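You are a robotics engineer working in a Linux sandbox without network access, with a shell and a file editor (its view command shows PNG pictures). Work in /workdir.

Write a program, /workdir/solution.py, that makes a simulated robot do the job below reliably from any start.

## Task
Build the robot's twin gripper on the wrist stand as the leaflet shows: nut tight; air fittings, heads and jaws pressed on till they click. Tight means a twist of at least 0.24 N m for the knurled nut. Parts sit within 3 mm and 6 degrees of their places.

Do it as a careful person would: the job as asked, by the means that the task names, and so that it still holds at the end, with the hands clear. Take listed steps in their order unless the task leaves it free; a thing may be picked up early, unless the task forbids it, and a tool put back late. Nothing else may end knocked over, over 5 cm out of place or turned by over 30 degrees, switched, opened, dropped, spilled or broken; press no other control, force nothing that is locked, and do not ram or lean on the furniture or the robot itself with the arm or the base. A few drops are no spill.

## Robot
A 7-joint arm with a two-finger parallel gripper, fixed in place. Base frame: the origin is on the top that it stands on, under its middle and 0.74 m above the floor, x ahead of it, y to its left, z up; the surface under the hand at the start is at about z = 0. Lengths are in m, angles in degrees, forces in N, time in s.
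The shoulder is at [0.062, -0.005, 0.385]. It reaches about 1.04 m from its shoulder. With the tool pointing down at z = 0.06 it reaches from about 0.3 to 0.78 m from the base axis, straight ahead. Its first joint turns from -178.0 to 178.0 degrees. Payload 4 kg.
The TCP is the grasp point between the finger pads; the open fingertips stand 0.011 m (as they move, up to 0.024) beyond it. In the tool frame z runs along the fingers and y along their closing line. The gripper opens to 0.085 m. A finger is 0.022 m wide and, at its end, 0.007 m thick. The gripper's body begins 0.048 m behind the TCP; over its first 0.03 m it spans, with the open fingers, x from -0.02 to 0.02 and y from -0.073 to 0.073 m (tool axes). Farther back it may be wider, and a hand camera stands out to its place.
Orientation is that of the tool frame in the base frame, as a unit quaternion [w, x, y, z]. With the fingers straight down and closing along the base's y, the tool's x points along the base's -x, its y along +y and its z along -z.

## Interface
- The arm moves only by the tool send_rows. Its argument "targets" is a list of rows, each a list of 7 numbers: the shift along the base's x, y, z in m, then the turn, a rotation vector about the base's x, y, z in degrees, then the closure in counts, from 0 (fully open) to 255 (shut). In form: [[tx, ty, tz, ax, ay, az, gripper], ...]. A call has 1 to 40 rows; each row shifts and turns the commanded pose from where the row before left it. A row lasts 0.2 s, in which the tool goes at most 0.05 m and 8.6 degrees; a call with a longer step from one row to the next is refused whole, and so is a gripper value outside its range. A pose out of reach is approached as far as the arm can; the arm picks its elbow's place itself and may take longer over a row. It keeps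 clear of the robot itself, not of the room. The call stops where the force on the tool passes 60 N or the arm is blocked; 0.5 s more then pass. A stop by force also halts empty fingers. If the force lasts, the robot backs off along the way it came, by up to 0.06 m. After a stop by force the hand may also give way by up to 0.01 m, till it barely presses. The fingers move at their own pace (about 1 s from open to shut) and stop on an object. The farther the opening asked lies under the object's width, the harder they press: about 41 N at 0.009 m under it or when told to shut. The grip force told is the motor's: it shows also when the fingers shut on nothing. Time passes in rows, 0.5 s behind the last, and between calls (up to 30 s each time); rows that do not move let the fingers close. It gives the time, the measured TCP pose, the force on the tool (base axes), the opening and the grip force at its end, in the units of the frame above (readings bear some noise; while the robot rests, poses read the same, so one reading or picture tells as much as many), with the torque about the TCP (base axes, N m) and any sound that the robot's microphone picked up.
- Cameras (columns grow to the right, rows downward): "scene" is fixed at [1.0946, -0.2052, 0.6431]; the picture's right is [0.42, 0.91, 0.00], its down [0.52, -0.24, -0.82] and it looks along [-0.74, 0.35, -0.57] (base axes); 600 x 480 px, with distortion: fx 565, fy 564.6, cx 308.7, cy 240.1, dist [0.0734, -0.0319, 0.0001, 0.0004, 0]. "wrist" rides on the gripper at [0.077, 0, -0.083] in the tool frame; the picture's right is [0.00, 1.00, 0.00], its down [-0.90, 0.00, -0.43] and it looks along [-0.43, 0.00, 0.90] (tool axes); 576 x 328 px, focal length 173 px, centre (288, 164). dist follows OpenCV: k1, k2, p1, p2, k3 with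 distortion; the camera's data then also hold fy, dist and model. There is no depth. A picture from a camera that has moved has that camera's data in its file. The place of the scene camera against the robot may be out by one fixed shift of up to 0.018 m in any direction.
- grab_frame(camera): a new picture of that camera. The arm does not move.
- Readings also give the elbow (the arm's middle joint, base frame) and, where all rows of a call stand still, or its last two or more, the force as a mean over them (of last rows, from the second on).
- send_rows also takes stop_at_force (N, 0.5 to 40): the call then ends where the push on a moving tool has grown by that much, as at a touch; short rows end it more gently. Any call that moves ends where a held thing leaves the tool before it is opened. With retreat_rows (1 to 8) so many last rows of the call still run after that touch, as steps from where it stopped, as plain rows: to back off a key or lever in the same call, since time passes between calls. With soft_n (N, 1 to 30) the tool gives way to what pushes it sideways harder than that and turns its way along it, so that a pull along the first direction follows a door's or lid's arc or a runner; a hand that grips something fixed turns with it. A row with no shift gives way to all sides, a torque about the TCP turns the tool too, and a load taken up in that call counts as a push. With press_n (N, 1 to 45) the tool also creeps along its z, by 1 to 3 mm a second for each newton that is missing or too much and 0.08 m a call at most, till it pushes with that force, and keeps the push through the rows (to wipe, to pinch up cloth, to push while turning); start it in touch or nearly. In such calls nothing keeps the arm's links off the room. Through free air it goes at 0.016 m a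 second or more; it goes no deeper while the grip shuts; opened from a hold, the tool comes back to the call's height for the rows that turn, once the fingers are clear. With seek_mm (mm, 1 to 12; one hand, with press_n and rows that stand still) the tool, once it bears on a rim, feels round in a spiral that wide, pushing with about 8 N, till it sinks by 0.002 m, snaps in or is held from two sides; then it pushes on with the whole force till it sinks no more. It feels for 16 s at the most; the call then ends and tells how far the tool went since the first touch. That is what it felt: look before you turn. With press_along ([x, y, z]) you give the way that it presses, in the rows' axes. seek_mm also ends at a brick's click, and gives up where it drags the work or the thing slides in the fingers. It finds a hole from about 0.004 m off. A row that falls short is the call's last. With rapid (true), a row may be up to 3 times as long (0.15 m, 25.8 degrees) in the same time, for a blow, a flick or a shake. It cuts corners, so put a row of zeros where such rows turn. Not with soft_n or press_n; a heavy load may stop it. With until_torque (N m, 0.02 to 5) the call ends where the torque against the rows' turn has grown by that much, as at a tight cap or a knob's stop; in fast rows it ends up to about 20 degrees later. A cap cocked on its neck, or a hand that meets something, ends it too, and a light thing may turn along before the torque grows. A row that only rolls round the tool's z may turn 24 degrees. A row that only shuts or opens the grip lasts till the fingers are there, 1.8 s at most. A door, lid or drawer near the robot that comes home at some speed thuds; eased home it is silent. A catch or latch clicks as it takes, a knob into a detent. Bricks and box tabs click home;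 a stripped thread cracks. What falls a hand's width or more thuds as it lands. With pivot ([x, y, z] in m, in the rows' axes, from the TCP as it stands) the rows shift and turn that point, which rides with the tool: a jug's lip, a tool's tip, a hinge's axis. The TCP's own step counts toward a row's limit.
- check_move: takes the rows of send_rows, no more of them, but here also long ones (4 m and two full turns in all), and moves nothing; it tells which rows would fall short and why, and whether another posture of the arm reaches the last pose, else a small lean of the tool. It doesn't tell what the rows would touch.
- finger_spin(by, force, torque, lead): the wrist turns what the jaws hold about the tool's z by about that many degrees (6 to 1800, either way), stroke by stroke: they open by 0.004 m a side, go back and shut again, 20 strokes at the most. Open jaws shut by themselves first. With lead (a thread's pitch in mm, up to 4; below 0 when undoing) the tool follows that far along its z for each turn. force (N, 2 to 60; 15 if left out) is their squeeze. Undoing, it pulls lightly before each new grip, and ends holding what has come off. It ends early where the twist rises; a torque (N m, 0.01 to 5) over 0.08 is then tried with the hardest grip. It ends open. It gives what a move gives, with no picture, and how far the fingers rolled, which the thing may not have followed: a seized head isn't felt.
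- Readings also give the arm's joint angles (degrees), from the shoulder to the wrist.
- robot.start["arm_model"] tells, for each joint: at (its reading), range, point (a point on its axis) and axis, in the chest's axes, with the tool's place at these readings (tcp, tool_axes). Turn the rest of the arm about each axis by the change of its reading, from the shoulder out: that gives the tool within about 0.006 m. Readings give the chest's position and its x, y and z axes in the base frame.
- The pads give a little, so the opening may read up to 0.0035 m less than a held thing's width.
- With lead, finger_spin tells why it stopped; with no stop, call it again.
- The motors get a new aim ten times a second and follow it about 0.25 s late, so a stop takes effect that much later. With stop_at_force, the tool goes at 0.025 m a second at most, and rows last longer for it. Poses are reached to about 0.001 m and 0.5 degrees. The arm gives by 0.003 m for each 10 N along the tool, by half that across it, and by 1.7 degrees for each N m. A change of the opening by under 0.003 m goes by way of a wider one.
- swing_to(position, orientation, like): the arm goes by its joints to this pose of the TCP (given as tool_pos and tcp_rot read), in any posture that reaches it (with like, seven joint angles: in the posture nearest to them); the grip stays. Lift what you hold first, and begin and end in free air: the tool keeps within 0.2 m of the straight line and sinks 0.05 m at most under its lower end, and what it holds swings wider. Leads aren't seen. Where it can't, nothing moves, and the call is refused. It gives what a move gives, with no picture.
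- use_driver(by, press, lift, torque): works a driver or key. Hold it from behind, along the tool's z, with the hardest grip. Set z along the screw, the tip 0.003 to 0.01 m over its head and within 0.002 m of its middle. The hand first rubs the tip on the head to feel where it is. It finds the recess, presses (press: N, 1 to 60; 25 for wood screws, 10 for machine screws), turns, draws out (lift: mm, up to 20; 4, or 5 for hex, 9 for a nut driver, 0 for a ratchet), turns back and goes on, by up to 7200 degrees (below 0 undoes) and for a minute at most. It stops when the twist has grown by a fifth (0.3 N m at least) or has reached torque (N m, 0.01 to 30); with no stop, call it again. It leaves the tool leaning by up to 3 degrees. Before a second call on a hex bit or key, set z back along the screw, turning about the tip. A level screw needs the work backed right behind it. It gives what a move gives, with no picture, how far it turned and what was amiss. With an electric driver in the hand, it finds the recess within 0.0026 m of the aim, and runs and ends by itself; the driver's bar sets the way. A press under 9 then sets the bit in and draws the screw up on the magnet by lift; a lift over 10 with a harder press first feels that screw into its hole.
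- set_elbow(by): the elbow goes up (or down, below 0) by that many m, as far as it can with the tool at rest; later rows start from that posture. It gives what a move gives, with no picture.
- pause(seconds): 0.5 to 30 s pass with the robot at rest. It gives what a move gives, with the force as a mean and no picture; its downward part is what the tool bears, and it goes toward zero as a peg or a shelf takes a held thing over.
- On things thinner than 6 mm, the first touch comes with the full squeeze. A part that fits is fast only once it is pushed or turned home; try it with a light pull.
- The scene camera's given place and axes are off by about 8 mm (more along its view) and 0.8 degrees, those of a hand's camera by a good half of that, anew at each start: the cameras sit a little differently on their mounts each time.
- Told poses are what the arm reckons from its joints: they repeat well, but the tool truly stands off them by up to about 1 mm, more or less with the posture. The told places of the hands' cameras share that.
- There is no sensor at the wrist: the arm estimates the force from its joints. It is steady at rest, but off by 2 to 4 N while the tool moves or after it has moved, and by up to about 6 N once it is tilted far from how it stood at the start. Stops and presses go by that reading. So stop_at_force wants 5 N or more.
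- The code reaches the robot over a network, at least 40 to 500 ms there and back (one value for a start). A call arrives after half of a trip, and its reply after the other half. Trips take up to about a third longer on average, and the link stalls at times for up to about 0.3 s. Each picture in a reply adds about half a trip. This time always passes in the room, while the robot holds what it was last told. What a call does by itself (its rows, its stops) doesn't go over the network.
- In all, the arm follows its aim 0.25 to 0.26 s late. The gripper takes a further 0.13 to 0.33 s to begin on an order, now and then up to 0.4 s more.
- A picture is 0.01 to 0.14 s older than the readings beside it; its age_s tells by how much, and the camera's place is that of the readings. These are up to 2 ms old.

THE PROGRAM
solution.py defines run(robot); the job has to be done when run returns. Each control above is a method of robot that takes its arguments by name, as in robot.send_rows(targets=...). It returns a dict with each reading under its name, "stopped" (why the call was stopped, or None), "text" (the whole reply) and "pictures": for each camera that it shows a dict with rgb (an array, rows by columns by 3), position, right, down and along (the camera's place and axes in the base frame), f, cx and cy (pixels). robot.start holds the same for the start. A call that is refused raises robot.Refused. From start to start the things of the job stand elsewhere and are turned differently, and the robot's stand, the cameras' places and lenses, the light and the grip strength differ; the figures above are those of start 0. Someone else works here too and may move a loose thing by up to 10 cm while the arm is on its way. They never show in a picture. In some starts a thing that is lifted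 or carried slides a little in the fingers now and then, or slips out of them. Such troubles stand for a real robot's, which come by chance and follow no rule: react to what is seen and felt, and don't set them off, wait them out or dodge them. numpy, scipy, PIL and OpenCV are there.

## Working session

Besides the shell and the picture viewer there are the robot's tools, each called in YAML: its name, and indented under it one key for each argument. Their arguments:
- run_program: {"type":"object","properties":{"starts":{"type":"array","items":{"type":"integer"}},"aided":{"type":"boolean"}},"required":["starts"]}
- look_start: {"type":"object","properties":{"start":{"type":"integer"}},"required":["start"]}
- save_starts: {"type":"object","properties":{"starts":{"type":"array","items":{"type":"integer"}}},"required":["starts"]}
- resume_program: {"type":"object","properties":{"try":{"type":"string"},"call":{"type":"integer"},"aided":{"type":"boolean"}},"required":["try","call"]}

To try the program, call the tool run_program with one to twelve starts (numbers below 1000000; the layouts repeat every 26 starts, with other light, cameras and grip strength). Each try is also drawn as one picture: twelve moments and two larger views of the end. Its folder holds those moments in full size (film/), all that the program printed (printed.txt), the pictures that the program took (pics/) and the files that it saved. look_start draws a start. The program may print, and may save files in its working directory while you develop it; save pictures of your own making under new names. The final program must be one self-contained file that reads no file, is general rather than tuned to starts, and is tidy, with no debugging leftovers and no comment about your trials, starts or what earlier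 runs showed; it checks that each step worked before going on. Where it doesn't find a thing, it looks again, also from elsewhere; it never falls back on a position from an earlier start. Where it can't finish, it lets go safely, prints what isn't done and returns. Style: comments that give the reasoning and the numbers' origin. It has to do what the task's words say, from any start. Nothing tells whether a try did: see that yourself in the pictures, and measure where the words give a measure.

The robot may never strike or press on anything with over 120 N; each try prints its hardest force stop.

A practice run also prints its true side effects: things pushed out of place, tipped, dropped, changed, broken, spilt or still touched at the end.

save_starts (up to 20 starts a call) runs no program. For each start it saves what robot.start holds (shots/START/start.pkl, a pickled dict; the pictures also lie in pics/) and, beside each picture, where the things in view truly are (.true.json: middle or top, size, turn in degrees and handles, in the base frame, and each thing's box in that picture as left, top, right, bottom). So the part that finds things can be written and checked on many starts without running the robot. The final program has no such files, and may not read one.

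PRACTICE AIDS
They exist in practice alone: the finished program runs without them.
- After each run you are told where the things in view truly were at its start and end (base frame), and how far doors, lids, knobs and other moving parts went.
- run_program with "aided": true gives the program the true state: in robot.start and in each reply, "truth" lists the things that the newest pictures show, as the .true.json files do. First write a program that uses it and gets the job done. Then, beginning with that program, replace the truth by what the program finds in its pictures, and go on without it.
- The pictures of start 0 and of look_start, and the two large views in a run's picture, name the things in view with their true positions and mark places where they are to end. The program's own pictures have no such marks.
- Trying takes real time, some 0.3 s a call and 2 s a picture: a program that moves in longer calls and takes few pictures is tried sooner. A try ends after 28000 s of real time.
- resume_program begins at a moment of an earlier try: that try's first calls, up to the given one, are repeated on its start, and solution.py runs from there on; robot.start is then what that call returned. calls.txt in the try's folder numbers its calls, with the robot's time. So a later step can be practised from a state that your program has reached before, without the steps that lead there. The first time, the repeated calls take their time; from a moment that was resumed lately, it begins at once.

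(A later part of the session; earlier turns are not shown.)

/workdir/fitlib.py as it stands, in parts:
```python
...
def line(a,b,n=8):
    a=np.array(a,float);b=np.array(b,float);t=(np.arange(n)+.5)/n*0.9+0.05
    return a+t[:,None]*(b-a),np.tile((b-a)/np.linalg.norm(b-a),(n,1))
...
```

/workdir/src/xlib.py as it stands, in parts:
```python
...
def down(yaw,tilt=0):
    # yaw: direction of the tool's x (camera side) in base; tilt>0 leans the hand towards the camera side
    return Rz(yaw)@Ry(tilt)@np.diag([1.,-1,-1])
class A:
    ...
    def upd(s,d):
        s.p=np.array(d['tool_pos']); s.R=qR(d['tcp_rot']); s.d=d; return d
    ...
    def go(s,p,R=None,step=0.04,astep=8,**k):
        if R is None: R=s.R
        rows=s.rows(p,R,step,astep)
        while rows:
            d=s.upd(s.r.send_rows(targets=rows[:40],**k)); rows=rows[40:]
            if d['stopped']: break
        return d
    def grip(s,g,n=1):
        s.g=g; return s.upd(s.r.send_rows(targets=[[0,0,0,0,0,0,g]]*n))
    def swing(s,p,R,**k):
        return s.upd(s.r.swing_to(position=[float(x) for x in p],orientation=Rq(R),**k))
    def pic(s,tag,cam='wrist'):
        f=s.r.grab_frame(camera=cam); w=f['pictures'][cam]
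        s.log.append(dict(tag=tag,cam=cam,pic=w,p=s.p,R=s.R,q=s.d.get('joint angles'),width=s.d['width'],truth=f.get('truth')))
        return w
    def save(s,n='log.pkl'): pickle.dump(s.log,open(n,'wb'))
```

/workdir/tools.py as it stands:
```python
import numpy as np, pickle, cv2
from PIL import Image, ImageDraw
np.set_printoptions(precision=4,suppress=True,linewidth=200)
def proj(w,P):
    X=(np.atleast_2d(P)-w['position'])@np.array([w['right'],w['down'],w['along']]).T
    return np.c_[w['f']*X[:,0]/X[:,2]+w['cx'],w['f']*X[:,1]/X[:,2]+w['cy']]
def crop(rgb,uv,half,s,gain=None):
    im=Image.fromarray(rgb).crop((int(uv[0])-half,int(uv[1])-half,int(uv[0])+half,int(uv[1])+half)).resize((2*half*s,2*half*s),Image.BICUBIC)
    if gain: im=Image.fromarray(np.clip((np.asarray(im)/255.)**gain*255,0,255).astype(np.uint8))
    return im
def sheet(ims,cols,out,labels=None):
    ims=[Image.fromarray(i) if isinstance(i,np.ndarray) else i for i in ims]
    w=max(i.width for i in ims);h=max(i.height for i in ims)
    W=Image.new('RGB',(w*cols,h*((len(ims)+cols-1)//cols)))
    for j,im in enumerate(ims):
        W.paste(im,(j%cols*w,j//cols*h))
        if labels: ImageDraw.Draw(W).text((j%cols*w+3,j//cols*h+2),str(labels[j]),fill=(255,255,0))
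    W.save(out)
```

run_program:
  starts: [39,65]
  aided: true

```text
start 39: the program ran to its end; ended at 598 s after 257 calls; force stops 0; side effects: none; picture: runs/008_start39/film.png
truly, at the start (base frame, m): thick dowel middle [0.764, 0.425, 0.016], turned 141.0 degrees; thin dowel middle [0.476, 0.285, 0.016], turned 12.0 degrees; carrier bar middle [0.04, 0.377, 0.011], turned -77.0 degrees; thick washer middle [0.468, 0.129, 0.005], turned -7.0 degrees; knurled nut middle [0.306, 0.354, 0.011], turned 165.0 degrees; air fitting middle [0.603, 0.213, 0.019], turned -56.0 degrees; air fitting middle [0.65, 0.439, 0.019], turned -3.0 degrees; blue gripper head middle [0.366, 0.071, 0.028], turned -179.0 degrees; black vee jaw middle [0.133, 0.19, 0.022], turned 31.0 degrees; black vee jaw middle [0.165, 0.392, 0.022], turned 140.0 degrees; orange gripper head middle [0.455, 0.371, 0.028], turned 82.0 degrees; white vee jaw middle [0.749, 0.136, 0.022], turned -136.0 degrees; white vee jaw middle [0.527, 0.034, 0.022], turned -49.0 degrees; leaflet middle [0.359, 0.542, 0.133], turned 2.0 degrees
truly, at the end (base frame, m): thick dowel middle [0.319, 0.245, 0.063], turned 112.0 degrees; thin dowel middle [0.381, 0.245, 0.063], turned 12.0 degrees; carrier bar middle [0.35, 0.245, 0.071], turned 0.0 degrees; thick washer middle [0.35, 0.246, 0.077], turned -7.0 degrees; knurled nut middle [0.35, 0.245, 0.093], turned 61.0 degrees; air fitting middle [0.463, 0.245, 0.081], turned -56.0 degrees; air fitting middle [0.65, 0.439, 0.019], turned -3.0 degrees; blue gripper head middle [0.281, 0.245, 0.1], turned 180.0 degrees; black vee jaw middle [0.133, 0.19, 0.022], turned 31.0 degrees; black vee jaw middle [0.281, 0.273, 0.138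], turned 180.0 degrees; orange gripper head middle [0.419, 0.245, 0.1], turned -180.0 degrees; white vee jaw middle [0.749, 0.136, 0.022], turned -136.0 degrees; white vee jaw middle [0.281, 0.217, 0.138], turned 0.0 degrees; leaflet middle [0.359, 0.542, 0.133], turned 2.0 degrees; dowel holder middle [0.62, 0.35, 0.008], turned 0.0 degrees
0.127]
white vee jaw
  grip: p=[0.5275, 0.0346, 0.0458] F=[-0.7, -0.9, -1.8] w=0.0281 ff=32.7 []
  lift: p=[0.5264, 0.0339, 0.22] F=[0.0, -0.6, -2.7] w=0.0281 ff=32.6 []
   off (0, 3, 0) start [ 0.2  3.2 10.2] [0.7, -0.4, -0.4] True None
   off (2, 0, 0) start [0.2 0.4 3.4] [-0.9, 0.6, 1.5] False None
  above: p=[0.281, 0.217, 0.1776] F=[0.7, 0.6, -1.4] w=0.0281 ff=32.8 []
  truth [0.281, 0.216, 0.154] 0.0 1 [0.132, 0.176]
  want [0.28109643 0.21766728 0.16280303]
  down: p=[0.2805, 0.2181, 0.1623] F=[0.5, 0.6, 0.0] w=0.0281 ff=33.0 ['stopped in row 7: the force on the tool changed by as much a']
  truth [0.28, 0.217, 0.138] 0.0 0 [0.116, 0.16]
  press: p=[0.2807, 0.2183, 0.1622] F=[-2.8, -2.6, 26.9] w=0.0281 ff=32.8 []
  truth [0.281, 0.217, 0.138] 0.0 0 [0.116, 0.16]
  open: p=[0.2809, 0.2183, 0.1622] F=[0.7, 0.5, -1.1] w=0.038 ff=0.2 []
  truth [0.281, 0.217, 0.138] 0.0 0 [0.116, 0.16]
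orange gripper head
  grip: p=[0.455, 0.3706, 0.038] F=[0.5, -0.3, -1.0] w=0.0421 ff=32.3 []
  lift: p=[0.455, 0.3714, 0.22] F=[-1.0, -1.2, -4.8] w=0.0421 ff=32.4 []
  above: p=[0.4194, 0.2449, 0.1225] F=[1.7, 0.0, -4.2] w=0.0421 ff=32.1 []
  truth [0.419, 0.246, 0.112] -180.0 0 [0.084, 0.14]
  want [0.41967713 0.24508625 0.10999911]
  down: p=[0.4189, 0.2446, 0.1104] F=[1.1, 0.1, -4.7] w=0.0421 ff=32.1 ['heard: snap', 'stopped in row 6: the force on the tool changed by as much a']
  truth [0.419, 0.245, 0.1] -180.0 0 [0.072, 0.127]
  press: p=[0.419, 0.2446, 0.1103] F=[-5.1, -4.0, 20.5] w=0.0421 ff=32.2 []
  truth [0.419, 0.245, 0.1] -180.0 0 [0.072, 0.127]
  open: p=[0.4177, 0.2449, 0.1099] F=[-2.1, -0.9, -1.6] w=0.0524 ff=0.1 []
  truth [0.419, 0.245, 0.1] -180.0 0 [0.072, 0.127]
black vee jaw
  grip: p=[0.1653, 0.3933, 0.0455] F=[0.6, 0.0, -0.2] w=0.0281 ff=33.1 []
  lift: p=[0.1648, 0.3923, 0.2205] F=[1.0, -1.0, -4.3] w=0.0281 ff=32.5 []
  above: p=[0.281, 0.2744, 0.1768] F=[0.6, -0.8, -2.5] w=0.0281 ff=33.2 []
  truth [0.281, 0.274, 0.153] -180.0 1 [0.131, 0.175]
  want [0.28099096 0.27363822 0.16249831]
  down: p=[0.2808, 0.2738, 0.1621] F=[0.6, 0.1, -2.6] w=0.0281 ff=33.1 ['heard: snap', 'stopped in row 7: the force on the tool changed by as much a']
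  truth [0.281, 0.273, 0.138] 180.0 0 [0.116, 0.16]
  press: p=[0.2814, 0.2752, 0.1614] F=[-4.0, -1.8, 23.3] w=0.0281 ff=33.0 ['heard: pop']
  truth [0.281, 0.275, 0.138] 180.0 1 [0.116, 0.16]
  open: p=[0.2809, 0.2749, 0.1614] F=[0.8, -0.9, -0.5] w=0.0384 ff=0.0 []
  truth [0.281, 0.273, 0.138] 180.0 0 [0.116, 0.16]

start 65: the program ran to its end; ended at 529 s after 235 calls; force stops 0; side effects: none; picture: runs/008_start65/film.png
truly, at the start (base frame, m): thick dowel middle [0.764, 0.425, 0.016], turned 141.0 degrees; thin dowel middle [0.476, 0.285, 0.016], turned 12.0 degrees; carrier bar middle [0.04, 0.377, 0.011], turned -77.0 degrees; thick washer middle [0.468, 0.129, 0.005], turned -7.0 degrees; knurled nut middle [0.306, 0.354, 0.011], turned 165.0 degrees; air fitting middle [0.603, 0.213, 0.019], turned -56.0 degrees; air fitting middle [0.65, 0.439, 0.019], turned -3.0 degrees; blue gripper head middle [0.366, 0.071, 0.028], turned -179.0 degrees; black vee jaw middle [0.133, 0.19, 0.022], turned 31.0 degrees; black vee jaw middle [0.165, 0.392, 0.022], turned 140.0 degrees; orange gripper head middle [0.455, 0.371, 0.028], turned 82.0 degrees; white vee jaw middle [0.749, 0.136, 0.022], turned -136.0 degrees; white vee jaw middle [0.527, 0.034, 0.022], turned -49.0 degrees; leaflet middle [0.359, 0.542, 0.133], turned 2.0 degrees
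truly, at the end (base frame, m): thick dowel middle [0.319, 0.245, 0.063], turned 109.0 degrees; thin dowel middle [0.381, 0.245, 0.063], turned 14.0 degrees; carrier bar middle [0.35, 0.245, 0.071], turned 0.0 degrees; thick washer middle [0.351, 0.245, 0.077], turned -7.0 degrees; knurled nut middle [0.35, 0.245, 0.093], turned 60.0 degrees; air fitting middle [0.463, 0.245, 0.081], turned -56.0 degrees; air fitting middle [0.65, 0.439, 0.019], turned -3.0 degrees; blue gripper head middle [0.411, 0.073, 0.021], turned 0.0 degrees; black vee jaw middle [0.133, 0.19, 0.022], turned 31.0 degrees; black vee jaw middle [0.29, 0.353, 0.009], turned 111.0 degrees; orange gripper head middle [0.419, 0.245, 0.1], turned -180.0 degrees; white vee jaw middle [0.749, 0.136, 0.022], turned -136.0 degrees; white vee jaw middle [0.233, 0.349, 0.009], turned -128.0 degrees; leaflet middle [0.375, 0.571, 0.133], turned 0.0 degrees; dowel holder middle [0.62, 0.35, 0.008], turned 0.0 degrees
.0422 ff=24.7 []
  lift: p=[0.3652, 0.0706, 0.2201] F=[1.1, 1.5, 0.5] w=0.0 ff=19.0 ['stopped in row 5: the held thing left the tool; the commande']
white vee jaw
  grip: p=[0.5272, 0.0346, 0.0459] F=[-0.3, 2.9, 1.7] w=0.0281 ff=24.9 []
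  lift: p=[0.5265, 0.0334, 0.2204] F=[0.9, 1.9, 1.1] w=0.0281 ff=24.8 []
   off (0, 3, 0) start [-0.1  3.5  2.5] [1.5, 0.6, 1.8] False None
   off (2, 0, 0) start [0.7 0.2 3.3] [1.6, 1.6, -0.4] False None
  above: p=[0.2809, 0.2179, 0.1766] F=[0.0, 3.3, -0.2] w=0.0281 ff=25.1 []
  truth [0.282, 0.217, 0.152] 0.0 0 [0.13, 0.175]
  want [0.28096878 0.21761471 0.16290089]
  down: p=[0.2811, 0.2173, 0.1588] F=[0.6, 1.8, 1.2] w=0.0281 ff=25.0 []
  truth [0.282, 0.217, 0.135] 0.0 0 [0.113, 0.157]
  press: p=[0.2807, 0.2175, 0.1181] F=[-0.6, 1.6, 6.9] w=0.0281 ff=25.6 []
  truth [0.281, 0.217, 0.094] 0.0 0 [0.072, 0.116]
  open: p=[0.2806, 0.2173, 0.1181] F=[0.6, 2.2, 0.2] w=0.0381 ff=0.1 []
  truth [0.26, 0.305, 0.009] -180.0 90 [0.0, 0.018]
orange gripper head
  grip: p=[0.4549, 0.3704, 0.0387] F=[-0.2, 1.7, 1.8] w=0.0422 ff=24.7 []
  lift: p=[0.4541, 0.3717, 0.2207] F=[1.8, 3.3, -2.5] w=0.0422 ff=24.7 []
  above: p=[0.4196, 0.2449, 0.1229] F=[1.2, 3.0, -2.3] w=0.0422 ff=24.6 []
  truth [0.42, 0.245, 0.112] 180.0 0 [0.084, 0.14]
  want [0.4200396  0.24510097 0.11069567]
  down: p=[0.4188, 0.2447, 0.1109] F=[-0.8, 4.1, -3.8] w=0.0422 ff=24.8 ['heard: snap', 'stopped in row 6: the force on the tool changed by as much a']
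  truth [0.419, 0.245, 0.1] -180.0 0 [0.072, 0.127]
  press: p=[0.4188, 0.2447, 0.1108] F=[-7.3, -0.8, 20.7] w=0.0422 ff=25.1 []
  truth [0.419, 0.245, 0.1] -180.0 0 [0.072, 0.127]
  open: p=[0.4179, 0.2449, 0.1105] F=[-2.2, -0.2, 0.2] w=0.0525 ff=0.1 []
  truth [0.419, 0.245, 0.1] -180.0 0 [0.072, 0.127]
black vee jaw
  grip: p=[0.1652, 0.3928, 0.0461] F=[-0.7, 2.4, -0.2] w=0.0281 ff=24.9 []
  lift: p=[0.1649, 0.3923, 0.2205] F=[2.0, 1.2, -1.3] w=0.0281 ff=24.9 []
  above: p=[0.2814, 0.273, 0.177] F=[1.1, 3.0, 1.9] w=0.0281 ff=25.0 []
  truth [0.282, 0.272, 0.153] 180.0 1 [0.131, 0.175]
  want [0.28130888 0.2733596  0.16310001]
  down: p=[0.281, 0.2732, 0.1591] F=[1.0, 2.2, -1.3] w=0.0281 ff=24.4 []
  truth [0.282, 0.272, 0.135] -180.0 0 [0.113, 0.157]
  press: p=[0.2814, 0.2748, 0.1175] F=[-1.9, 1.0, 16.3] w=0.0281 ff=24.9 []
  truth [0.282, 0.274, 0.094] -180.0 3 [0.071, 0.116]
  open: p=[0.2812, 0.275, 0.1171] F=[2.9, 0.5, 2.3] w=0.0385 ff=0.0 ['heard: thud']
  truth [0.29, 0.353, 0.009] 111.0 90 [0.0, 0.018]
```

```bash
cd /workdir; ls runs; cat runs/*_start39/printed.txt | cut -c1-200
```

```text
002_start1
004_start3
005_start13
006_start13
007_start13
008_start39
008_start65
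thick dowel,thin dowel,carrier bar,thick washer,knurled nut,air fitting,air fitting,blue gripper head,black vee jaw,black vee jaw,orange gripper head,white vee jaw,white vee jaw,leaflet,thick dowel
  grip: p=[0.7566, 0.421, 0.0427] F=[1.2, -1.1, -2.5] w=0.0156 ff=33.1 []
  lift: p=[0.7564, 0.4217, 0.2202] F=[1.9, -1.0, -1.4] w=0.0156 ff=33.0 []
  above: p=[0.3108, 0.2455, 0.1074] F=[0.8, -0.3, -3.6] w=0.0156 ff=32.6 []
  truth [0.318, 0.245, 0.081] 110.0 0 [0.065, 0.097]
  want [0.31113915 0.24558544 0.0867649 ]
  down: p=[0.3112, 0.2453, 0.0898] F=[1.5, -0.7, 0.6] w=0.0156 ff=33.2 ['stopped in row 9: the force on the tool changed by as much a']
  truth [0.319, 0.245, 0.063] 110.0 0 [0.047, 0.079]
  open: p=[0.3112, 0.2453, 0.0897] F=[1.0, -0.2, -0.5] w=0.0265 ff=0.1 []
  truth [0.319, 0.245, 0.063] 110.0 0 [0.047, 0.079]
thin dowel
  grip: p=[0.4756, 0.2842, 0.0445] F=[-0.4, 0.7, 0.2] w=0.0115 ff=32.9 []
  lift: p=[0.4765, 0.2852, 0.2203] F=[0.3, -1.4, -1.1] w=0.0115 ff=32.6 []
   off (1, 0, 0) start [ 0.2  0.2 13.7] [0.1, -1.0, -1.8] True None
   off (0, 2, 0) start [ 0.2  0.6 13.4] [-1.2, -1.7, 1.3] True None
   off (0, 3, 0) start [ 0.2  1.2 13.9] [-0.8, -2.3, 0.6] True None
  above: p=[0.3808, 0.2442, 0.109] F=[-0.9, 0.9, -1.2] w=0.0115 ff=33.1 []
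  truth [0.381, 0.244, 0.08] 12.0 1 [0.064, 0.096]
  want [0.38079698 0.24439061 0.08850151]
  down: p=[0.3809, 0.2444, 0.0915] F=[-1.2, 0.2, 1.7] w=0.0115 ff=32.5 ['stopped in row 9: the force on the tool changed by as much a']
  truth [0.381, 0.245, 0.063] 12.0 0 [0.047, 0.079]
  open: p=[0.3809, 0.2444, 0.0914] F=[-1.1, 0.1, 1.1] w=0.0223 ff=0.0 []
  truth [0.381, 0.245, 0.063] 12.0 0 [0.047, 0.079]
carrier bar
  grip: p=[0.0407, 0.3774, 0.024] F=[0.1, 0.3, -0.3] w=0.0439 ff=32.8 []
  lift: p=[0.0398, 0.3766, 0.22] F=[0.3, -0.4, -6.0] w=0.0439 ff=33.0 []
   off (1, 0, 0) start [ 0.8 -0.6  3.9] [-0.4, -1.1, -3.3] False None
   off (0, 2, 0) start [ 0.   0.8 35.1] [0.7, -2.2, -4.8] True None
  above: p=[0.3501, 0.2458, 0.1244] F=[0.0, 0.2, -5.1] w=0.0439 ff=32.8 []
  truth [0.35, 0.246, 0.111] 0.0 0 [0.1, 0.121]
  want [0.34989243 0.24581224 0.084001  ]
  down: p=[0.3498, 0.2453, 0.0841] F=[0.6, -0.6, -2.6] w=0.0439 ff=32.8 ['stopped in row 15: the force on the tool changed by as much ']
  truth [0.35, 0.245, 0.071] 0.0 0 [0.06, 0.081]
  open: p=[0.3499, 0.2454, 0.0842] F=[0.5, -0.5, 0.1] w=0.0536 ff=0.0 []
  truth [0.35, 0.245, 0.071] 0.0 0 [0.06, 0.081]
thick washer
  grip: p=[0.4679, 0.1287, 0.026] F=[-0.5, -1.5, 0.4] w=0.0299 ff=32.6 []
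  lift: p=[0.4692, 0.1285, 0.2198] F=[0.0, -1.0, -3.2] w=0.0299 ff=32.2 []
   off (1.5, 0, 0) start [ 0.8 -0.3  3.2] [-0.4, -0.5, -0.1] False None
   off (0, 2.5, 0) start [ 0.8  2.4 24.3] [-0.3, -1.0, 0.8] True None
  above: p=[0.3495, 0.2447, 0.1268] F=[0.5, -0.6, -0.4] w=0.0299 ff=32.9 []
  truth [0.35, 0.245, 0.106] -7.0 0 [0.101, 0.111]
  want [0.3500044  0.2453005  0.09800099]
  down: p=[0.3498, 0.2456, 0.0979] F=[-0.1, -1.6, 0.5] w=0.0299 ff=33.0 ['stopped in row 11: the force on the tool changed by as much ']
  truth [0.35, 0.246, 0.077] -7.0 0 [0.072, 0.082]
  open: p=[0.35, 0.2463, 0.0977] F=[-0.6, -1.0, -0.3] w=0.04 ff=0.0 []
  truth [0.35, 0.246, 0.077] -7.0 0 [0.072, 0.082]
knurled nut
  grip: p=[0.3053, 0.3539, 0.0325] F=[1.2, -1.1, -0.8] w=0.0357 ff=32.0 []
  lift: p=[0.3057, 0.354, 0.2206] F=[0.7, -0.3, -2.6] w=0.0357 ff=31.4 []
   off (1.5, 0, 0) start [ 0.5 -0.2  8.7] [-2.5, -1.3, -1.6] True None
   off (0, 2.5, 0) start [-0.2  2.3 14. ] [-1.0, 0.4, 0.0] True None
  above: p=[0.3503, 0.2447, 0.1323] F=[0.3, -0.3, -1.9] w=0.0357 ff=31.1 []
  truth [0.35, 0.245, 0.111] 78.0 0 [0.1, 0.122]
  want [0.3501925  0.24530015 0.11450015]
  down: p=[0.3506, 0.2448, 0.1234] F=[-0.5, -0.4, 2.1] w=0.0357 ff=31.4 ['stopped in row 5: the force on the tool changed by as much a']
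  truth [0.35, 0.245, 0.102] 78.0 0 [0.091, 0.113]
  spin: p=[0.3501, 0.2448, 0.1196] F=[0.2, -0.3, -0.3] w=0.0541 ff=0.0 ['fingers rolled: 1030.0', 'strokes: 6']
  truth [0.35, 0.245, 0.098] 128.0 0 [0.087, 0.109]
t: 278.4
tool_pos: [0.3501, 0.2448, 0.1196]
tcp_rot: [-0.003, -0.423, 0.906, 0.006]
wrist_force: [0.2, -0.3, -0.3]
mean force: [0.29, -0.31, -0.3]
wrist_torque: [0.02, 0.11, 0.01]
width: 0.0541
finger_force: 0.0
joint angles: [66.1, 42.5, 38.3, 120.3, -49.3, 34.6, -122.0]
elbow: [0.1832, 0.2601, 0.6919]
chest position: [-0.0, -0.0001, 0.3849]
chest axes: [[1.0, 0.0, 0.0], [0.0, 1.0, 0.0], [0.0, 0.0, 1.0]]
fingers rolled: 1030.0
strokes: 6 None
  spin: p=[0.3503, 0.2453, 0.1164] F=[0.0, -1.8, -0.8] w=0.0541 ff=0.0 ['fingers rolled: 770.0', 'strokes: 5']
  truth [0.35, 0.245, 0.095] 79.0 0 [0.084, 0.106]
  spin: p=[0.35, 0.2449, 0.1144] F=[0.9, 0.0, -1.5] w=0.0541 ff=0.1 ['fingers rolled: 373.0', 'strokes: 5', 'stopped: the twist at the wrist rose to the torque asked for']
  truth [0.35, 0.245, 0.093] 61.0 0 [0.082, 0.104]
t: 394.7
tool_pos: [0.35, 0.2449, 0.1144]
tcp_rot: [-0.003, 0.983, -0.183, 0.0]
wrist_force: [0.9, 0.0, -1.5]
mean force: [0.75, 0.24, -1.45]
wrist_torque: [0.0, 0.05, -0.1]
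width: 0.0541
finger_force: 0.1
joint angles: [46.1, 38.2, 8.6, 120.0, -14.5, 22.5, -47.0]
elbow: [0.2451, 0.184, 0.715]
chest position: [-0.0, -0.0001, 0.3849]
chest axes: [[1.0, 0.0, 0.0], [0.0, 1.0, 0.0], [0.0, 0.0, 1.0]]
fingers rolled: 373.0
strokes: 5
stopped: the twist at the wrist rose to the torque asked for
  open: p=[0.35, 0.2448, 0.1144] F=[0.8, 0.2, -1.2] w=0.0449 ff=0.0 []
  truth [0.35, 0.245, 0.093] 61.0 0 [0.082, 0.104]
air fitting
  grip: p=[0.6036, 0.2123, 0.0472] F=[-0.1, -1.3, 0.6] w=0.0147 ff=33.0 []
  lift: p=[0.6027, 0.212, 0.2204] F=[0.7, 0.2, -2.3] w=0.0147 ff=32.9 []
   off (0, 3, 0) start [-0.1  3.3 11. ] [0.8, -0.1, 0.1] True None
   off (2, 0, 0) start [ 1.6  0.7 10.1] [0.1, -0.5, -1.7] True None
  above: p=[0.4644, 0.2439, 0.1233] F=[0.3, -0.2, -1.5] w=0.0147 ff=32.8 []
  truth [0.463, 0.244, 0.095] -56.0 2 [0.076, 0.114]
  want [0.46389561 0.2445901  0.10820112]
  down: p=[0.4634, 0.2454, 0.1092] F=[1.5, 0.2, 1.2] w=0.0147 ff=32.5 ['heard: snap', 'stopped in row 7: the force on the tool changed by as much a']
  truth [0.463, 0.245, 0.081] -56.0 0 [0.062, 0.099]
  press: p=[0.4637, 0.2453, 0.1074] F=[-5.1, -3.1, 25.2] w=0.0147 ff=32.6 []
  truth [0.463, 0.245, 0.081] -56.0 0 [0.062, 0.099]
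  open: p=[0.4637, 0.2453, 0.1073] F=[0.3, -0.3, 1.0] w=0.0244 ff=0.1 []
  truth [0.463, 0.245, 0.081] -56.0 0 [0.062, 0.099]
blue gripper head
  grip: p=[0.3668, 0.0719, 0.0381] F=[0.7, -0.1, -1.2] w=0.0421 ff=32.8 []
  lift: p=[0.3655, 0.0703, 0.2203] F=[0.6, -0.2, -5.1] w=0.0421 ff=33.0 []
   off (0, 3, 0) start [-0.1  1.7  7.1] [0.3, -2.0, -1.4] True None
   off (2, 0, 0) start [-0.4 -0.1  5.9] [-0.6, 0.9, -4.2] True None
  above: p=[0.2819, 0.2463, 0.1226] F=[1.2, -0.5, -3.2] w=0.0421 ff=32.4 []
  truth [0.282, 0.245, 0.112] 180.0 0 [0.084, 0.14]
  want [0.28161369 0.24609744 0.11009861]
  down: p=[0.2808, 0.2462, 0.1105] F=[0.9, -0.3, -6.0] w=0.0421 ff=32.4 ['heard: snap', 'stopped in row 6: the force on the tool changed by as much a']
  truth [0.281, 0.245, 0.1] 180.0 0 [0.072, 0.127]
  press: p=[0.2808, 0.2461, 0.1105] F=[-4.4, -3.5, 21.2] w=0.0421 ff=32.7 []
  truth [0.281, 0.245, 0.1] 180.0 0 [0.072, 0.127]
  open: p=[0.2808, 0.2462, 0.1105] F=[0.8, -1.4, 0.0] w=0.0524 ff=0.1 []
  truth [0.281, 0.245, 0.1] 180.0 0 [0.072, 0.127]
white vee jaw
  grip: p=[0.5275, 0.0346, 0.0458] F=[-0.7, -0.9, -1.8] w=0.0281 ff=32.7 []
  lift: p=[0.5264, 0.0339, 0.22] F=[0.0, -0.6, -2.7] w=0.0281 ff=32.6 []
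   off (0, 3, 0) start [ 0.2  3.2 10.2] [0.7, -0.4, -0.4] True None
   off (2, 0, 0) start [0.2 0.4 3.4] [-0.9, 0.6, 1.5] False None
  above: p=[0.281, 0.217, 0.1776] F=[0.7, 0.6, -1.4] w=0.0281 ff=32.8 []
  truth [0.281, 0.216, 0.154] 0.0 1 [0.132, 0.176]
  want [0.28109643 0.21766728 0.16280303]
  down: p=[0.2805, 0.2181, 0.1623] F=[0.5, 0.6, 0.0] w=0.0281 ff=33.0 ['stopped in row 7: the force on the tool changed by as much a']
  truth [0.28, 0.217, 0.138] 0.0 0 [0.116, 0.16]
  press: p=[0.2807, 0.2183, 0.1622] F=[-2.8, -2.6, 26.9] w=0.0281 ff=32.8 []
  truth [0.281, 0.217, 0.138] 0.0 0 [0.116, 0.16]
  open: p=[0.2809, 0.2183, 0.1622] F=[0.7, 0.5, -1.1] w=0.038 ff=0.2 []
  truth [0.281, 0.217, 0.138] 0.0 0 [0.116, 0.16]
orange gripper head
  grip: p=[0.455, 0.3706, 0.038] F=[0.5, -0.3, -1.0] w=0.0421 ff=32.3 []
  lift: p=[0.455, 0.3714, 0.22] F=[-1.0, -1.2, -4.8] w=0.0421 ff=32.4 []
  above: p=[0.4194, 0.2449, 0.1225] F=[1.7, 0.0, -4.2] w=0.0421 ff=32.1 []
  truth [0.419, 0.246, 0.112] -180.0 0 [0.084, 0.14]
  want [0.41967713 0.24508625 0.10999911]
  down: p=[0.4189, 0.2446, 0.1104] F=[1.1, 0.1, -4.7] w=0.0421 ff=32.1 ['heard: snap', 'stopped in row 6: the force on the tool changed by as much a']
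  truth [0.419, 0.245, 0.1] -180.0 0 [0.072, 0.127]
  press: p=[0.419, 0.2446, 0.1103] F=[-5.1, -4.0, 20.5] w=0.0421 ff=32.2 []
  truth [0.419, 0.245, 0.1] -180.0 0 [0.072, 0.127]
  open: p=[0.4177, 0.2449, 0.1099] F=[-2.1, -0.9, -1.6] w=0.0524 ff=0.1 []
  truth [0.419, 0.245, 0.1] -180.0 0 [0.072, 0.127]
black vee jaw
  grip: p=[0.1653, 0.3933, 0.0455] F=[0.6, 0.0, -0.2] w=0.0281 ff=33.1 []
  lift: p=[0.1648, 0.3923, 0.2205] F=[1.0, -1.0, -4.3] w=0.0281 ff=32.5 []
  above: p=[0.281, 0.2744, 0.1768] F=[0.6, -0.8, -2.5] w=0.0281 ff=33.2 []
  truth [0.281, 0.274, 0.153] -180.0 1 [0.131, 0.175]
  want [0.28099096 0.27363822 0.16249831]
  down: p=[0.2808, 0.2738, 0.1621] F=[0.6, 0.1, -2.6] w=0.0281 ff=33.1 ['heard: snap', 'stopped in row 7: the force on the tool changed by as much a']
  truth [0.281, 0.273, 0.138] 180.0 0 [0.116, 0.16]
  press: p=[0.2814, 0.2752, 0.1614] F=[-4.0, -1.8, 23.3] w=0.0281 ff=33.0 ['heard: pop']
  truth [0.281, 0.275, 0.138] 180.0 1 [0.116, 0.16]
  open: p=[0.2809, 0.2749, 0.1614] F=[0.8, -0.9, -0.5] w=0.0384 ff=0.0 []
  truth [0.281, 0.273, 0.138] 180.0 0 [0.116, 0.16]
```

```bash
cd /workdir; grep -E "^[a-z].*[a-z]$|lift|off|heard|stopped:" runs/*_start65/printed.txt | cut -c1-150 | head -50; stat -c '%y %n' runs/008_*/printed.txt runs/008_*/pics/000_scene.png runs/008_*/film.png runs/007*/printed.txt runs/007*/pics/000_scene.png; ls runs/008_start39/pics | wc -l; ls runs/008_start39/film
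```

```text
thick dowel,thin dowel,carrier bar,thick washer,knurled nut,air fitting,air fitting,blue gripper head,black vee jaw,black vee jaw,orange gripper head,
  lift: p=[0.7563, 0.4209, 0.2201] F=[1.0, -0.3, 0.0] w=0.0155 ff=25.0 []
thin dowel
  lift: p=[0.4754, 0.2853, 0.2208] F=[0.5, 3.7, 1.0] w=0.0115 ff=24.7 []
   off (1, 0, 0) start [ 0.5 -0.4 14.4] [0.5, 1.4, 0.3] True None
   off (0, 2, 0) start [-0.1 -0.2 14.5] [0.9, -1.0, 0.8] True None
   off (0, 3, 0) start [ 0.3  3.  17.2] [1.9, 1.8, 1.8] True None
carrier bar
  lift: p=[0.0402, 0.3759, 0.2208] F=[1.7, 1.4, -2.3] w=0.044 ff=25.0 []
   off (1, 0, 0) start [ 0.3 -0.3 20.5] [0.1, 1.2, -1.3] True None
   off (0, 2, 0) start [-0.9  0.7 33.5] [2.4, -1.0, -4.4] True None
thick washer
  lift: p=[0.468, 0.1286, 0.2206] F=[2.1, 2.0, 1.0] w=0.03 ff=24.9 []
   off (1.5, 0, 0) start [ 1.  -0.1  2.7] [-2.7, 0.3, 2.4] False None
   off (0, 2.5, 0) start [ 0.9  2.8 24.3] [2.2, 2.4, 2.2] True None
knurled nut
  lift: p=[0.3062, 0.3537, 0.2204] F=[1.2, 2.1, 0.5] w=0.0355 ff=24.4 []
   off (1.5, 0, 0) start [ 2.3 -0.5 13.4] [0.7, 3.4, 0.2] True None
   off (0, 2.5, 0) start [ 0.5  2.8 14.2] [2.1, 2.0, 2.3] True None
strokes: 6 None
air fitting
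  lift: p=[0.6032, 0.2136, 0.2209] F=[0.8, 1.5, 1.7] w=0.0148 ff=24.6 []
   off (0, 3, 0) start [ 0.3  3.3 10.9] [1.1, 1.3, 2.9] True None
   off (2, 0, 0) start [1.7 0.6 3.5] [-1.3, 4.6, 2.5] False None
  press: p=[0.4638, 0.2452, 0.1068] F=[-3.4, 2.8, 26.2] w=0.0148 ff=24.7 ['heard: snap']
blue gripper head
  lift: p=[0.3652, 0.0706, 0.2201] F=[1.1, 1.5, 0.5] w=0.0 ff=19.0 ['stopped in row 5: the held thing left the tool; the commande']
white vee jaw
  lift: p=[0.5265, 0.0334, 0.2204] F=[0.9, 1.9, 1.1] w=0.0281 ff=24.8 []
   off (0, 3, 0) start [-0.1  3.5  2.5] [1.5, 0.6, 1.8] False None
   off (2, 0, 0) start [0.7 0.2 3.3] [1.6, 1.6, -0.4] False None
orange gripper head
  lift: p=[0.4541, 0.3717, 0.2207] F=[1.8, 3.3, -2.5] w=0.0422 ff=24.7 []
  down: p=[0.4188, 0.2447, 0.1109] F=[-0.8, 4.1, -3.8] w=0.0422 ff=24.8 ['heard: snap', 'stopped in row 6: the force on the tool changed by as much a'
black vee jaw
  lift: p=[0.1649, 0.3923, 0.2205] F=[2.0, 1.2, -1.3] w=0.0281 ff=24.9 []
  open: p=[0.2812, 0.275, 0.1171] F=[2.9, 0.5, 2.3] w=0.0385 ff=0.0 ['heard: thud']
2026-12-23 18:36:47.100330204 +0000 runs/008_start39/printed.txt
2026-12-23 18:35:26.672326360 +0000 runs/008_start65/printed.txt
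1970-01-01 00:00:00.000000000 +0000 runs/008_start39/pics/000_scene.png
1970-01-01 00:00:00.000000000 +0000 runs/008_start65/pics/000_scene.png
1970-01-01 00:00:00.000000000 +0000 runs/008_start39/film.png
1970-01-01 00:00:00.000000000 +0000 runs/008_start65/film.png
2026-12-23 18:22:34.108289426 +0000 runs/007_start13/printed.txt
1970-01-01 00:00:00.000000000 +0000 runs/007_start13/pics/000_scene.png
102
00_0s.png
01_19s.png
02_35s.png
03_59s.png
04_77s.png
05_105s.png
06_137s.png
07_174s.png
08_342s.png
09_442s.png
10_524s.png
11_598s.png
```

```bash
cd /workdir
cat > src/x1.py <<'EOF'
def run(robot):
    a=A(robot)
    sc=robot.start['pictures']['scene']; c=sc['position']
    print(c, sc['along'])
    # accuracy of the commanded pose
    R=down(120); a.swing([0.45,0.1,0.3],R,like=[15,25,0,100,0,55,105]); print(a.d['text'])
    cmd=np.array([0.45,0.1,0.3])
    rng=np.random.default_rng(0)
    for i,s in enumerate([0.04,0.04,0.01,0.003,0.001,0.001,0.0005,0.0005,0.0005,0.02]):
        dp=rng.normal(size=3); dp*=s/np.linalg.norm(dp); cmd+=dp
        d=a.upd(robot.send_rows(targets=[[*dp,0,0,0,0]])); e1=(a.p-cmd)*1000
        a.upd(robot.pause(seconds=0.5))
        print('step',np.round(dp*1000,1),'err',np.round(e1,1),np.round((a.p-cmd)*1000,1),np.round(Rot.from_matrix(a.R@R.T).as_rotvec(degrees=True),2))
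    for g in (40,80,120,160,200,220,230,240,255,200,120,0):
        d=a.grip(g); print(g,d['width'],d['t'],end='; ')
        if g in (120,200,255): a.pic('grip')
    a.pic('grip')
    def chk(p,R):
        dp=np.array(p)-a.p; rv=Rot.from_matrix(R@a.R.T).as_rotvec(degrees=True)
        d=robot.check_move(targets=[[dp[0],dp[1],0,*rv,0],[0,0,dp[2],0,0,0,0]]); print(p,{k:v for k,v in d.items() if k not in('truth','pictures')})
    print()
    chk([0.4,0.1,0.05],down(120)); chk([0.133,0.19,0.045],down(121)); chk([0.133,0.19,0.045],down(31)); chk([0.133,0.19,0.045],down(31,20)); chk([0.9,0.1,0.05],down(120)); chk([0.2,0.0,0.05],down(0)); chk([0.4,0.1,-0.05],down(120))
    p=c+sc['along']*0.5; p[2]=max(p[2]-0.06,0.3)
    print(p)
    az=np.degrees(np.arctan2(sc['along'][1],sc['along'][0]))
    for dy in (0,90,180,-90):
        for tilt in (0,):
            try:
                a.swing(p,down(az+dy,tilt)); a.pic('hand','scene'); print(a.d['joint angles'])
            except robot.Refused as e: print(e)
    a.grip(230); a.pic('hand','scene'); a.swing(p,down(az)); a.pic('hand','scene')
    a.save()
EOF
cat src/xlib.py src/x1.py > solution.py
```

```text
(no output)
```

run_program:
  starts: [13]

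```text
start 13: the program crashed; ended at 50 s after 53 calls; force stops 0; side effects: none; picture: runs/009_start13/film.png
truly, at the start (base frame, m): thick dowel middle [0.764, 0.425, 0.016], turned 141.0 degrees; thin dowel middle [0.476, 0.285, 0.016], turned 13.0 degrees; carrier bar middle [0.04, 0.377, 0.011], turned -77.0 degrees; thick washer middle [0.468, 0.129, 0.005], turned -7.0 degrees; knurled nut middle [0.305, 0.354, 0.011], turned 165.0 degrees; air fitting middle [0.603, 0.213, 0.019], turned -56.0 degrees; air fitting middle [0.65, 0.439, 0.019], turned -3.0 degrees; blue gripper head middle [0.366, 0.071, 0.028], turned -179.0 degrees; black vee jaw middle [0.133, 0.19, 0.022], turned 31.0 degrees; black vee jaw middle [0.165, 0.393, 0.022], turned 140.0 degrees; orange gripper head middle [0.455, 0.371, 0.028], turned 82.0 degrees; white vee jaw middle [0.749, 0.136, 0.022], turned -136.0 degrees; white vee jaw middle [0.527, 0.034, 0.022], turned -49.0 degrees; dowel holder middle [0.62, 0.35, 0.008], turned 0.0 degrees; leaflet middle [0.358, 0.542, 0.133], turned 2.0 degrees
truly, at the end (base frame, m): thick dowel middle [0.764, 0.425, 0.016], turned 141.0 degrees; thin dowel middle [0.476, 0.285, 0.016], turned 13.0 degrees; carrier bar middle [0.04, 0.377, 0.011], turned -77.0 degrees; thick washer middle [0.468, 0.129, 0.005], turned -7.0 degrees; knurled nut middle [0.305, 0.354, 0.011], turned 165.0 degrees; air fitting middle [0.603, 0.213, 0.019], turned -56.0 degrees; air fitting middle [0.65, 0.439, 0.019], turned -3.0 degrees; blue gripper head middle [0.366, 0.071, 0.028], turned -179.0 degrees; black vee jaw middle [0.133, 0.19, 0.022], turned 31.0 degrees; black vee jaw middle [0.165, 0.393, 0.022], turned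 140.0 degrees; orange gripper head middle [0.455, 0.371, 0.028], turned 82.0 degrees; white vee jaw middle [0.749, 0.136, 0.022], turned -136.0 degrees; white vee jaw middle [0.527, 0.034, 0.022], turned -49.0 degrees
 2: the arm would meet the robot's body; short by 0.007 m and 0.0 degrees; no clear posture reaches the last pose from here; it does with the tool turned by [-12.0, -7.0, 5.0] degrees about the base axes)", 'would fall short': "row 2 (row 2: the arm would meet the robot's body; short by 0.007 m and 0.0 degrees; no clear posture reaches the last pose from here; it does with the tool turned by [-12.0, -7.0, 5.0] degrees about the base axes)"}
[0.9, 0.1, 0.05] {'stopped': None, 'text': 'would fall short: row 1, 2 (row 1: joint 4 at its end (1 is at the shoulder); short by 0.168 m and 0.0 degrees; no clear posture reaches the last pose from here)', 'would fall short': 'row 1, 2 (row 1: joint 4 at its end (1 is at the shoulder); short by 0.168 m and 0.0 degrees; no clear posture reaches the last pose from here)'}
[0.2, 0.0, 0.05] {'stopped': None, 'text': 'would fall short: row 2 (row 2: joint 4 at its end (1 is at the shoulder); short by 0.22 m and 0.0 degrees; no clear posture reaches the last pose from here; it does with the tool turned by [-21.0, 21.0, 0.0] degrees about the base axes)', 'would fall short': 'row 2 (row 2: joint 4 at its end (1 is at the shoulder); short by 0.22 m and 0.0 degrees; no clear posture reaches the last pose from here; it does with the tool turned by [-21.0, 21.0, 0.0] degrees about the base axes)'}
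[0.4, 0.1, -0.05] {'stopped': None, 'text': 'every row is in reach', 'every row is in reach': ''}
[0.7492  0.1119  0.41375]
it found no way there; nothing moved
it found no way there; nothing moved
it found no way there; nothing moved
it found no way there; nothing moved
Traceback (most recent call last):
  File "solution.py", line 72, in run
    a.grip(230); a.pic('hand','scene'); a.swing(p,down(az)); a.pic('hand','scene')
                                        ~~~~~~~^^^^^^^^^^^^
  File "solution.py", line 36, in swing
    return s.upd(s.r.swing_to(position=[float(x) for x in p],orientation=Rq(R),**k))
                 ~~~~~~~~~~~~^^^^^^^^^^^^^^^^^^^^^^^^^^^^^^^^^^^^^^^^^^^^^^^^^^^^^^
Refused: it found no way there; nothing moved
```

```bash
cd /workdir; head -n 28 runs/009_start13/printed.txt | cut -c1-400
```

```text
[ 1.0521 -0.0164  0.8503] [-0.6058  0.2566 -0.7531]
t: 2.5
tool_pos: [0.4498, 0.0998, 0.3]
tcp_rot: [0.001, 0.499, 0.866, 0.001]
wrist_force: [-0.5, 0.5, 0.0]
wrist_torque: [-0.04, 0.06, -0.03]
width: 0.0851
finger_force: 0.0
joint angles: [12.9, 19.3, -1.7, 104.0, 0.7, 56.5, 105.3]
elbow: [0.1971, 0.026, 0.7819]
chest position: [0.0002, -0.0003, 0.385]
chest axes: [[1.0, 0.0, 0.0], [0.0, 1.0, 0.0], [0.0, 0.0, 1.0]]
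step [ 7.6 -7.9 38.5] err [-0.3  0.2  1. ] [0.  0.2 0. ] [ 0.1  -0.06  0.25]
step [  6.4 -32.7  22.1] err [-0.4 -0.6 -0.2] [-0.5 -0.4 -0.2] [-0.06 -0.1   0.25]
step [ 7.4  5.4 -4. ] err [ 0.2  0.4 -0.4] [ 0.1  0.3 -0.2] [-0.06 -0.1   0.25]
step [-2.7 -1.3  0.1] err [0.  0.2 0.2] [0.  0.  0.1] [-0.06 -0.1   0.25]
step [-0.9 -0.1 -0.5] err [-0.   0.7  0.4] [0.1 0.6 0.4] [-0.06 -0.1   0.25]
step [-0.8 -0.6 -0.3] err [ 0.2 -0.6  0.4] [ 0.3 -0.5  0.5] [-0.06 -0.1   0.25]
step [ 0.2  0.5 -0.1] err [ 0.1 -0.9  0.5] [ 0.1 -0.9  0.5] [-0.06 -0.1   0.25]
step [ 0.4 -0.2  0.1] err [-0.4 -0.7  0.4] [-0.4 -0.7  0.4] [-0.06 -0.1   0.25]
step [ 0.4  0.  -0.3] err [-0.4  0.7 -0.4] [-0.4  0.6 -0.3] [-0.06 -0.1   0.25]
step [-17.5  -8.7   4.2] err [-0.4  0.2 -0.5] [-0.6  0.2 -0.4] [ 0.1  -0.06  0.25]
40 0.0726 26.1; 80 0.0585 27.5; 120 0.0452 28.8; 160 0.0319 30.6; 200 0.0179 32.1; 220 0.011 33.9; 230 0.008 35.3; 240 0.011 36.8; 255 0.0 37.9; 200 0.0179 39.6; 120 0.0448 41.6; 0 0.0847 43.6; 
[0.4, 0.1, 0.05] {'stopped': None, 'text': 'every row is in reach', 'every row is in reach': ''}
[0.133, 0.19, 0.045] {'stopped': None, 'text': 'would fall short: row 2 (row 2: joint 4 at its end (1 is at the shoulder); short by 0.15 m and 0.0 degrees; no clear posture reaches the last pose from here)', 'would fall short': 'row 2 (row 2: joint 4 at its end (1 is at the shoulder); short by 0.15 m and 0.0 degrees; no clear posture reaches the last pose from here)'}
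[0.133, 0.19, 0.045] {'stopped': None, 'text': 'would fall short: row 2 (row 2: joint 4 at its end (1 is at the shoulder); short by 0.143 m and 0.0 degrees; no clear posture reaches the last pose from here; it does with the tool turned by [-29.0, 7.0, 0.0] degrees about the base axes)', 'would fall short': 'row 2 (row 2: joint 4 at its end (1 is at the shoulder); short by 0.143 m and 0.0 degrees; 
[0.133, 0.19, 0.045] {'stopped': None, 'text': "would fall short: row 2 (row 2: the arm would meet the robot's body; short by 0.007 m and 0.0 degrees; no clear posture reaches the last pose from here; it does with the tool turned by [-12.0, -7.0, 5.0] degrees about the base axes)", 'would fall short': "row 2 (row 2: the arm would meet the robot's body; short by 0.007 m and 0.0 degrees; no clear po
[0.9, 0.1, 0.05] {'stopped': None, 'text': 'would fall short: row 1, 2 (row 1: joint 4 at its end (1 is at the shoulder); short by 0.168 m and 0.0 degrees; no clear posture reaches the last pose from here)', 'would fall short': 'row 1, 2 (row 1: joint 4 at its end (1 is at the shoulder); short by 0.168 m and 0.0 degrees; no clear posture reaches the last pose from here)'}
```

```bash
cd /workdir
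cat > src/x1.py <<'EOF'
def run(robot):
    a=A(robot)
    sc=robot.start['pictures']['scene']; c=sc['position']
    p=np.array([0.62,-0.03,0.17])
    a.go([0.6,-0.03,0.3])
    az=np.degrees(np.arctan2(sc['along'][1],sc['along'][0]))
    for dy,g in ((0,0),(90,0),(180,0),(180,200),(-90,200)):
        try:
            a.g=g; a.grip(g); a.swing(p,down(az+dy)); a.pic('hand','scene'); a.pic('grip'); print(a.d['joint angles'])
        except robot.Refused as e: print(e)
    a.swing([0.35,-0.25,0.3],down(-40)); a.pic('plate','scene')
    for p,y,t in [([0.3,0,0.3],0,10),([0.3,-0.2,0.15],-30,50),([0.42,0.05,0.13],10,60),([0.1,0.35,0.3],80,10),([0.0,-0.3,0.3],-90,10)]:
        try:
            a.go([*a.p[:2],0.32]); a.swing([*p[:2],0.32],down(y,t)); a.go(p); a.pic('plate')
        except robot.Refused as e: print(e)
    a.save()
EOF
cat src/xlib.py src/x1.py > solution.py
```

```text
(no output)
```

run_program:
  starts: [0]
  aided: true

```text
start 0: the program ran to its end; ended at 52 s after 41 calls; force stops 0; side effects: none; picture: runs/010_start0/film.png
truly, at the start (base frame, m): thick dowel middle [0.715, 0.086, 0.016], turned 179.0 degrees; thin dowel middle [0.703, 0.368, 0.016], turned -119.0 degrees; carrier bar middle [0.133, 0.252, 0.011], turned 1.0 degrees; thick washer middle [0.4, 0.022, 0.005], turned -21.0 degrees; knurled nut middle [0.169, 0.317, 0.011], turned -33.0 degrees; air fitting middle [0.586, 0.322, 0.019], turned 140.0 degrees; air fitting middle [0.747, 0.151, 0.019], turned -22.0 degrees; blue gripper head middle [0.306, 0.139, 0.028], turned -101.0 degrees; black vee jaw middle [0.511, 0.328, 0.022], turned -102.0 degrees; black vee jaw middle [0.052, 0.323, 0.022], turned -125.0 degrees; orange gripper head middle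 [0.413, 0.09, 0.028], turned 74.0 degrees; white vee jaw middle [0.578, 0.059, 0.022], turned 15.0 degrees; white vee jaw middle [0.603, 0.189, 0.022], turned 89.0 degrees
truly, at the end (base frame, m): thick dowel middle [0.715, 0.086, 0.016], turned 179.0 degrees; thin dowel middle [0.703, 0.368, 0.016], turned -119.0 degrees; carrier bar middle [0.133, 0.252, 0.011], turned 1.0 degrees; thick washer middle [0.4, 0.022, 0.005], turned -21.0 degrees; knurled nut middle [0.169, 0.317, 0.011], turned -33.0 degrees; air fitting middle [0.586, 0.322, 0.019], turned 140.0 degrees; air fitting middle [0.747, 0.151, 0.019], turned -22.0 degrees; blue gripper head middle [0.306, 0.139, 0.028], turned -101.0 degrees; black vee jaw middle [0.511, 0.328, 0.022], turned -102.0 degrees; black vee jaw middle [0.052, 0.323, 0.022], turned -125.0 degrees; orange gripper head middle [0.413, 0.09, 0.028], turned 74.0 degrees; white vee jaw middle [0.578, 0.059, 0.022], turned 15.0 degrees; white vee jaw middle [0.603, 0.189, 0.022], turned 89.0 degrees
[31.7, 74.0, 85.7, 81.3, -73.6, 88.4, -156.0]
[10.0, 48.9, 24.1, 80.2, -21.8, 55.7, -95.9]
[-19.2, 51.8, -30.5, 78.7, 28.3, 57.2, -42.3]
[-19.2, 51.8, -30.5, 78.8, 28.4, 57.2, -42.0]
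[-23.6, 54.6, -40.2, 78.7, 37.6, 60.3, 41.7]
it found no way there; nothing moved
```

```bash
cd /workdir; cat > m3.py <<'EOF'
from tools import *
L=pickle.load(open('runs/010_start0/log.pkl','rb'))
def pjs(w,P):
    X=(np.atleast_2d(P)-w['position'])@np.array([w['right'],w['down'],w['along']]).T
    x=X[:,:2]/X[:,2:];r2=(x*x).sum(1,keepdims=True);x=x*(1+w['dist'][0]*r2+w['dist'][1]*r2*r2)
    return x*[w['f'],w['fy']]+[w['cx'],w['cy']]
ims=[]
for l in L:
    if l['tag']!='hand': continue
    w=l['pic'];h=np.cross(w['along'],[0,0,1]);h/=np.linalg.norm(h)
    # rectify on the vertical plane through the tool axis: 2.5 px per mm
    u,v=np.meshgrid(np.arange(-130,130,.5),np.arange(260,-40,-.5))
    P=l['p']+u[...,None]*h/1000+v[...,None]*np.array([0,0,1.])/1000
    uv=pjs(w,P.reshape(-1,3)).reshape(*u.shape,2).astype('f4')
    im=Image.fromarray(((cv2.remap(w['rgb'],uv[...,0],uv[...,1],cv2.INTER_CUBIC)/255.)**.5*255).astype('u1'));D=ImageDraw.Draw(im)
    for k in range(-100,101,50): D.line([(k+130)*2,0,(k+130)*2,600],fill=(255,0,0))
    for k in range(0,251,50): D.line([0,(260-k)*2,520,(260-k)*2],fill=(255,0,0))
    D.text((3,3),str((l['R'].T@h).round(1)),fill=(255,255,0))
    ims.append(im)
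sheet(ims,3,'v/a.png')
sheet([((l['pic']['rgb']/255.)**.6*255).astype('u1') for l in L if l['tag']=='plate'],3,'v/b.png')
EOF
python3 m3.py
```

```text
(no output)
```

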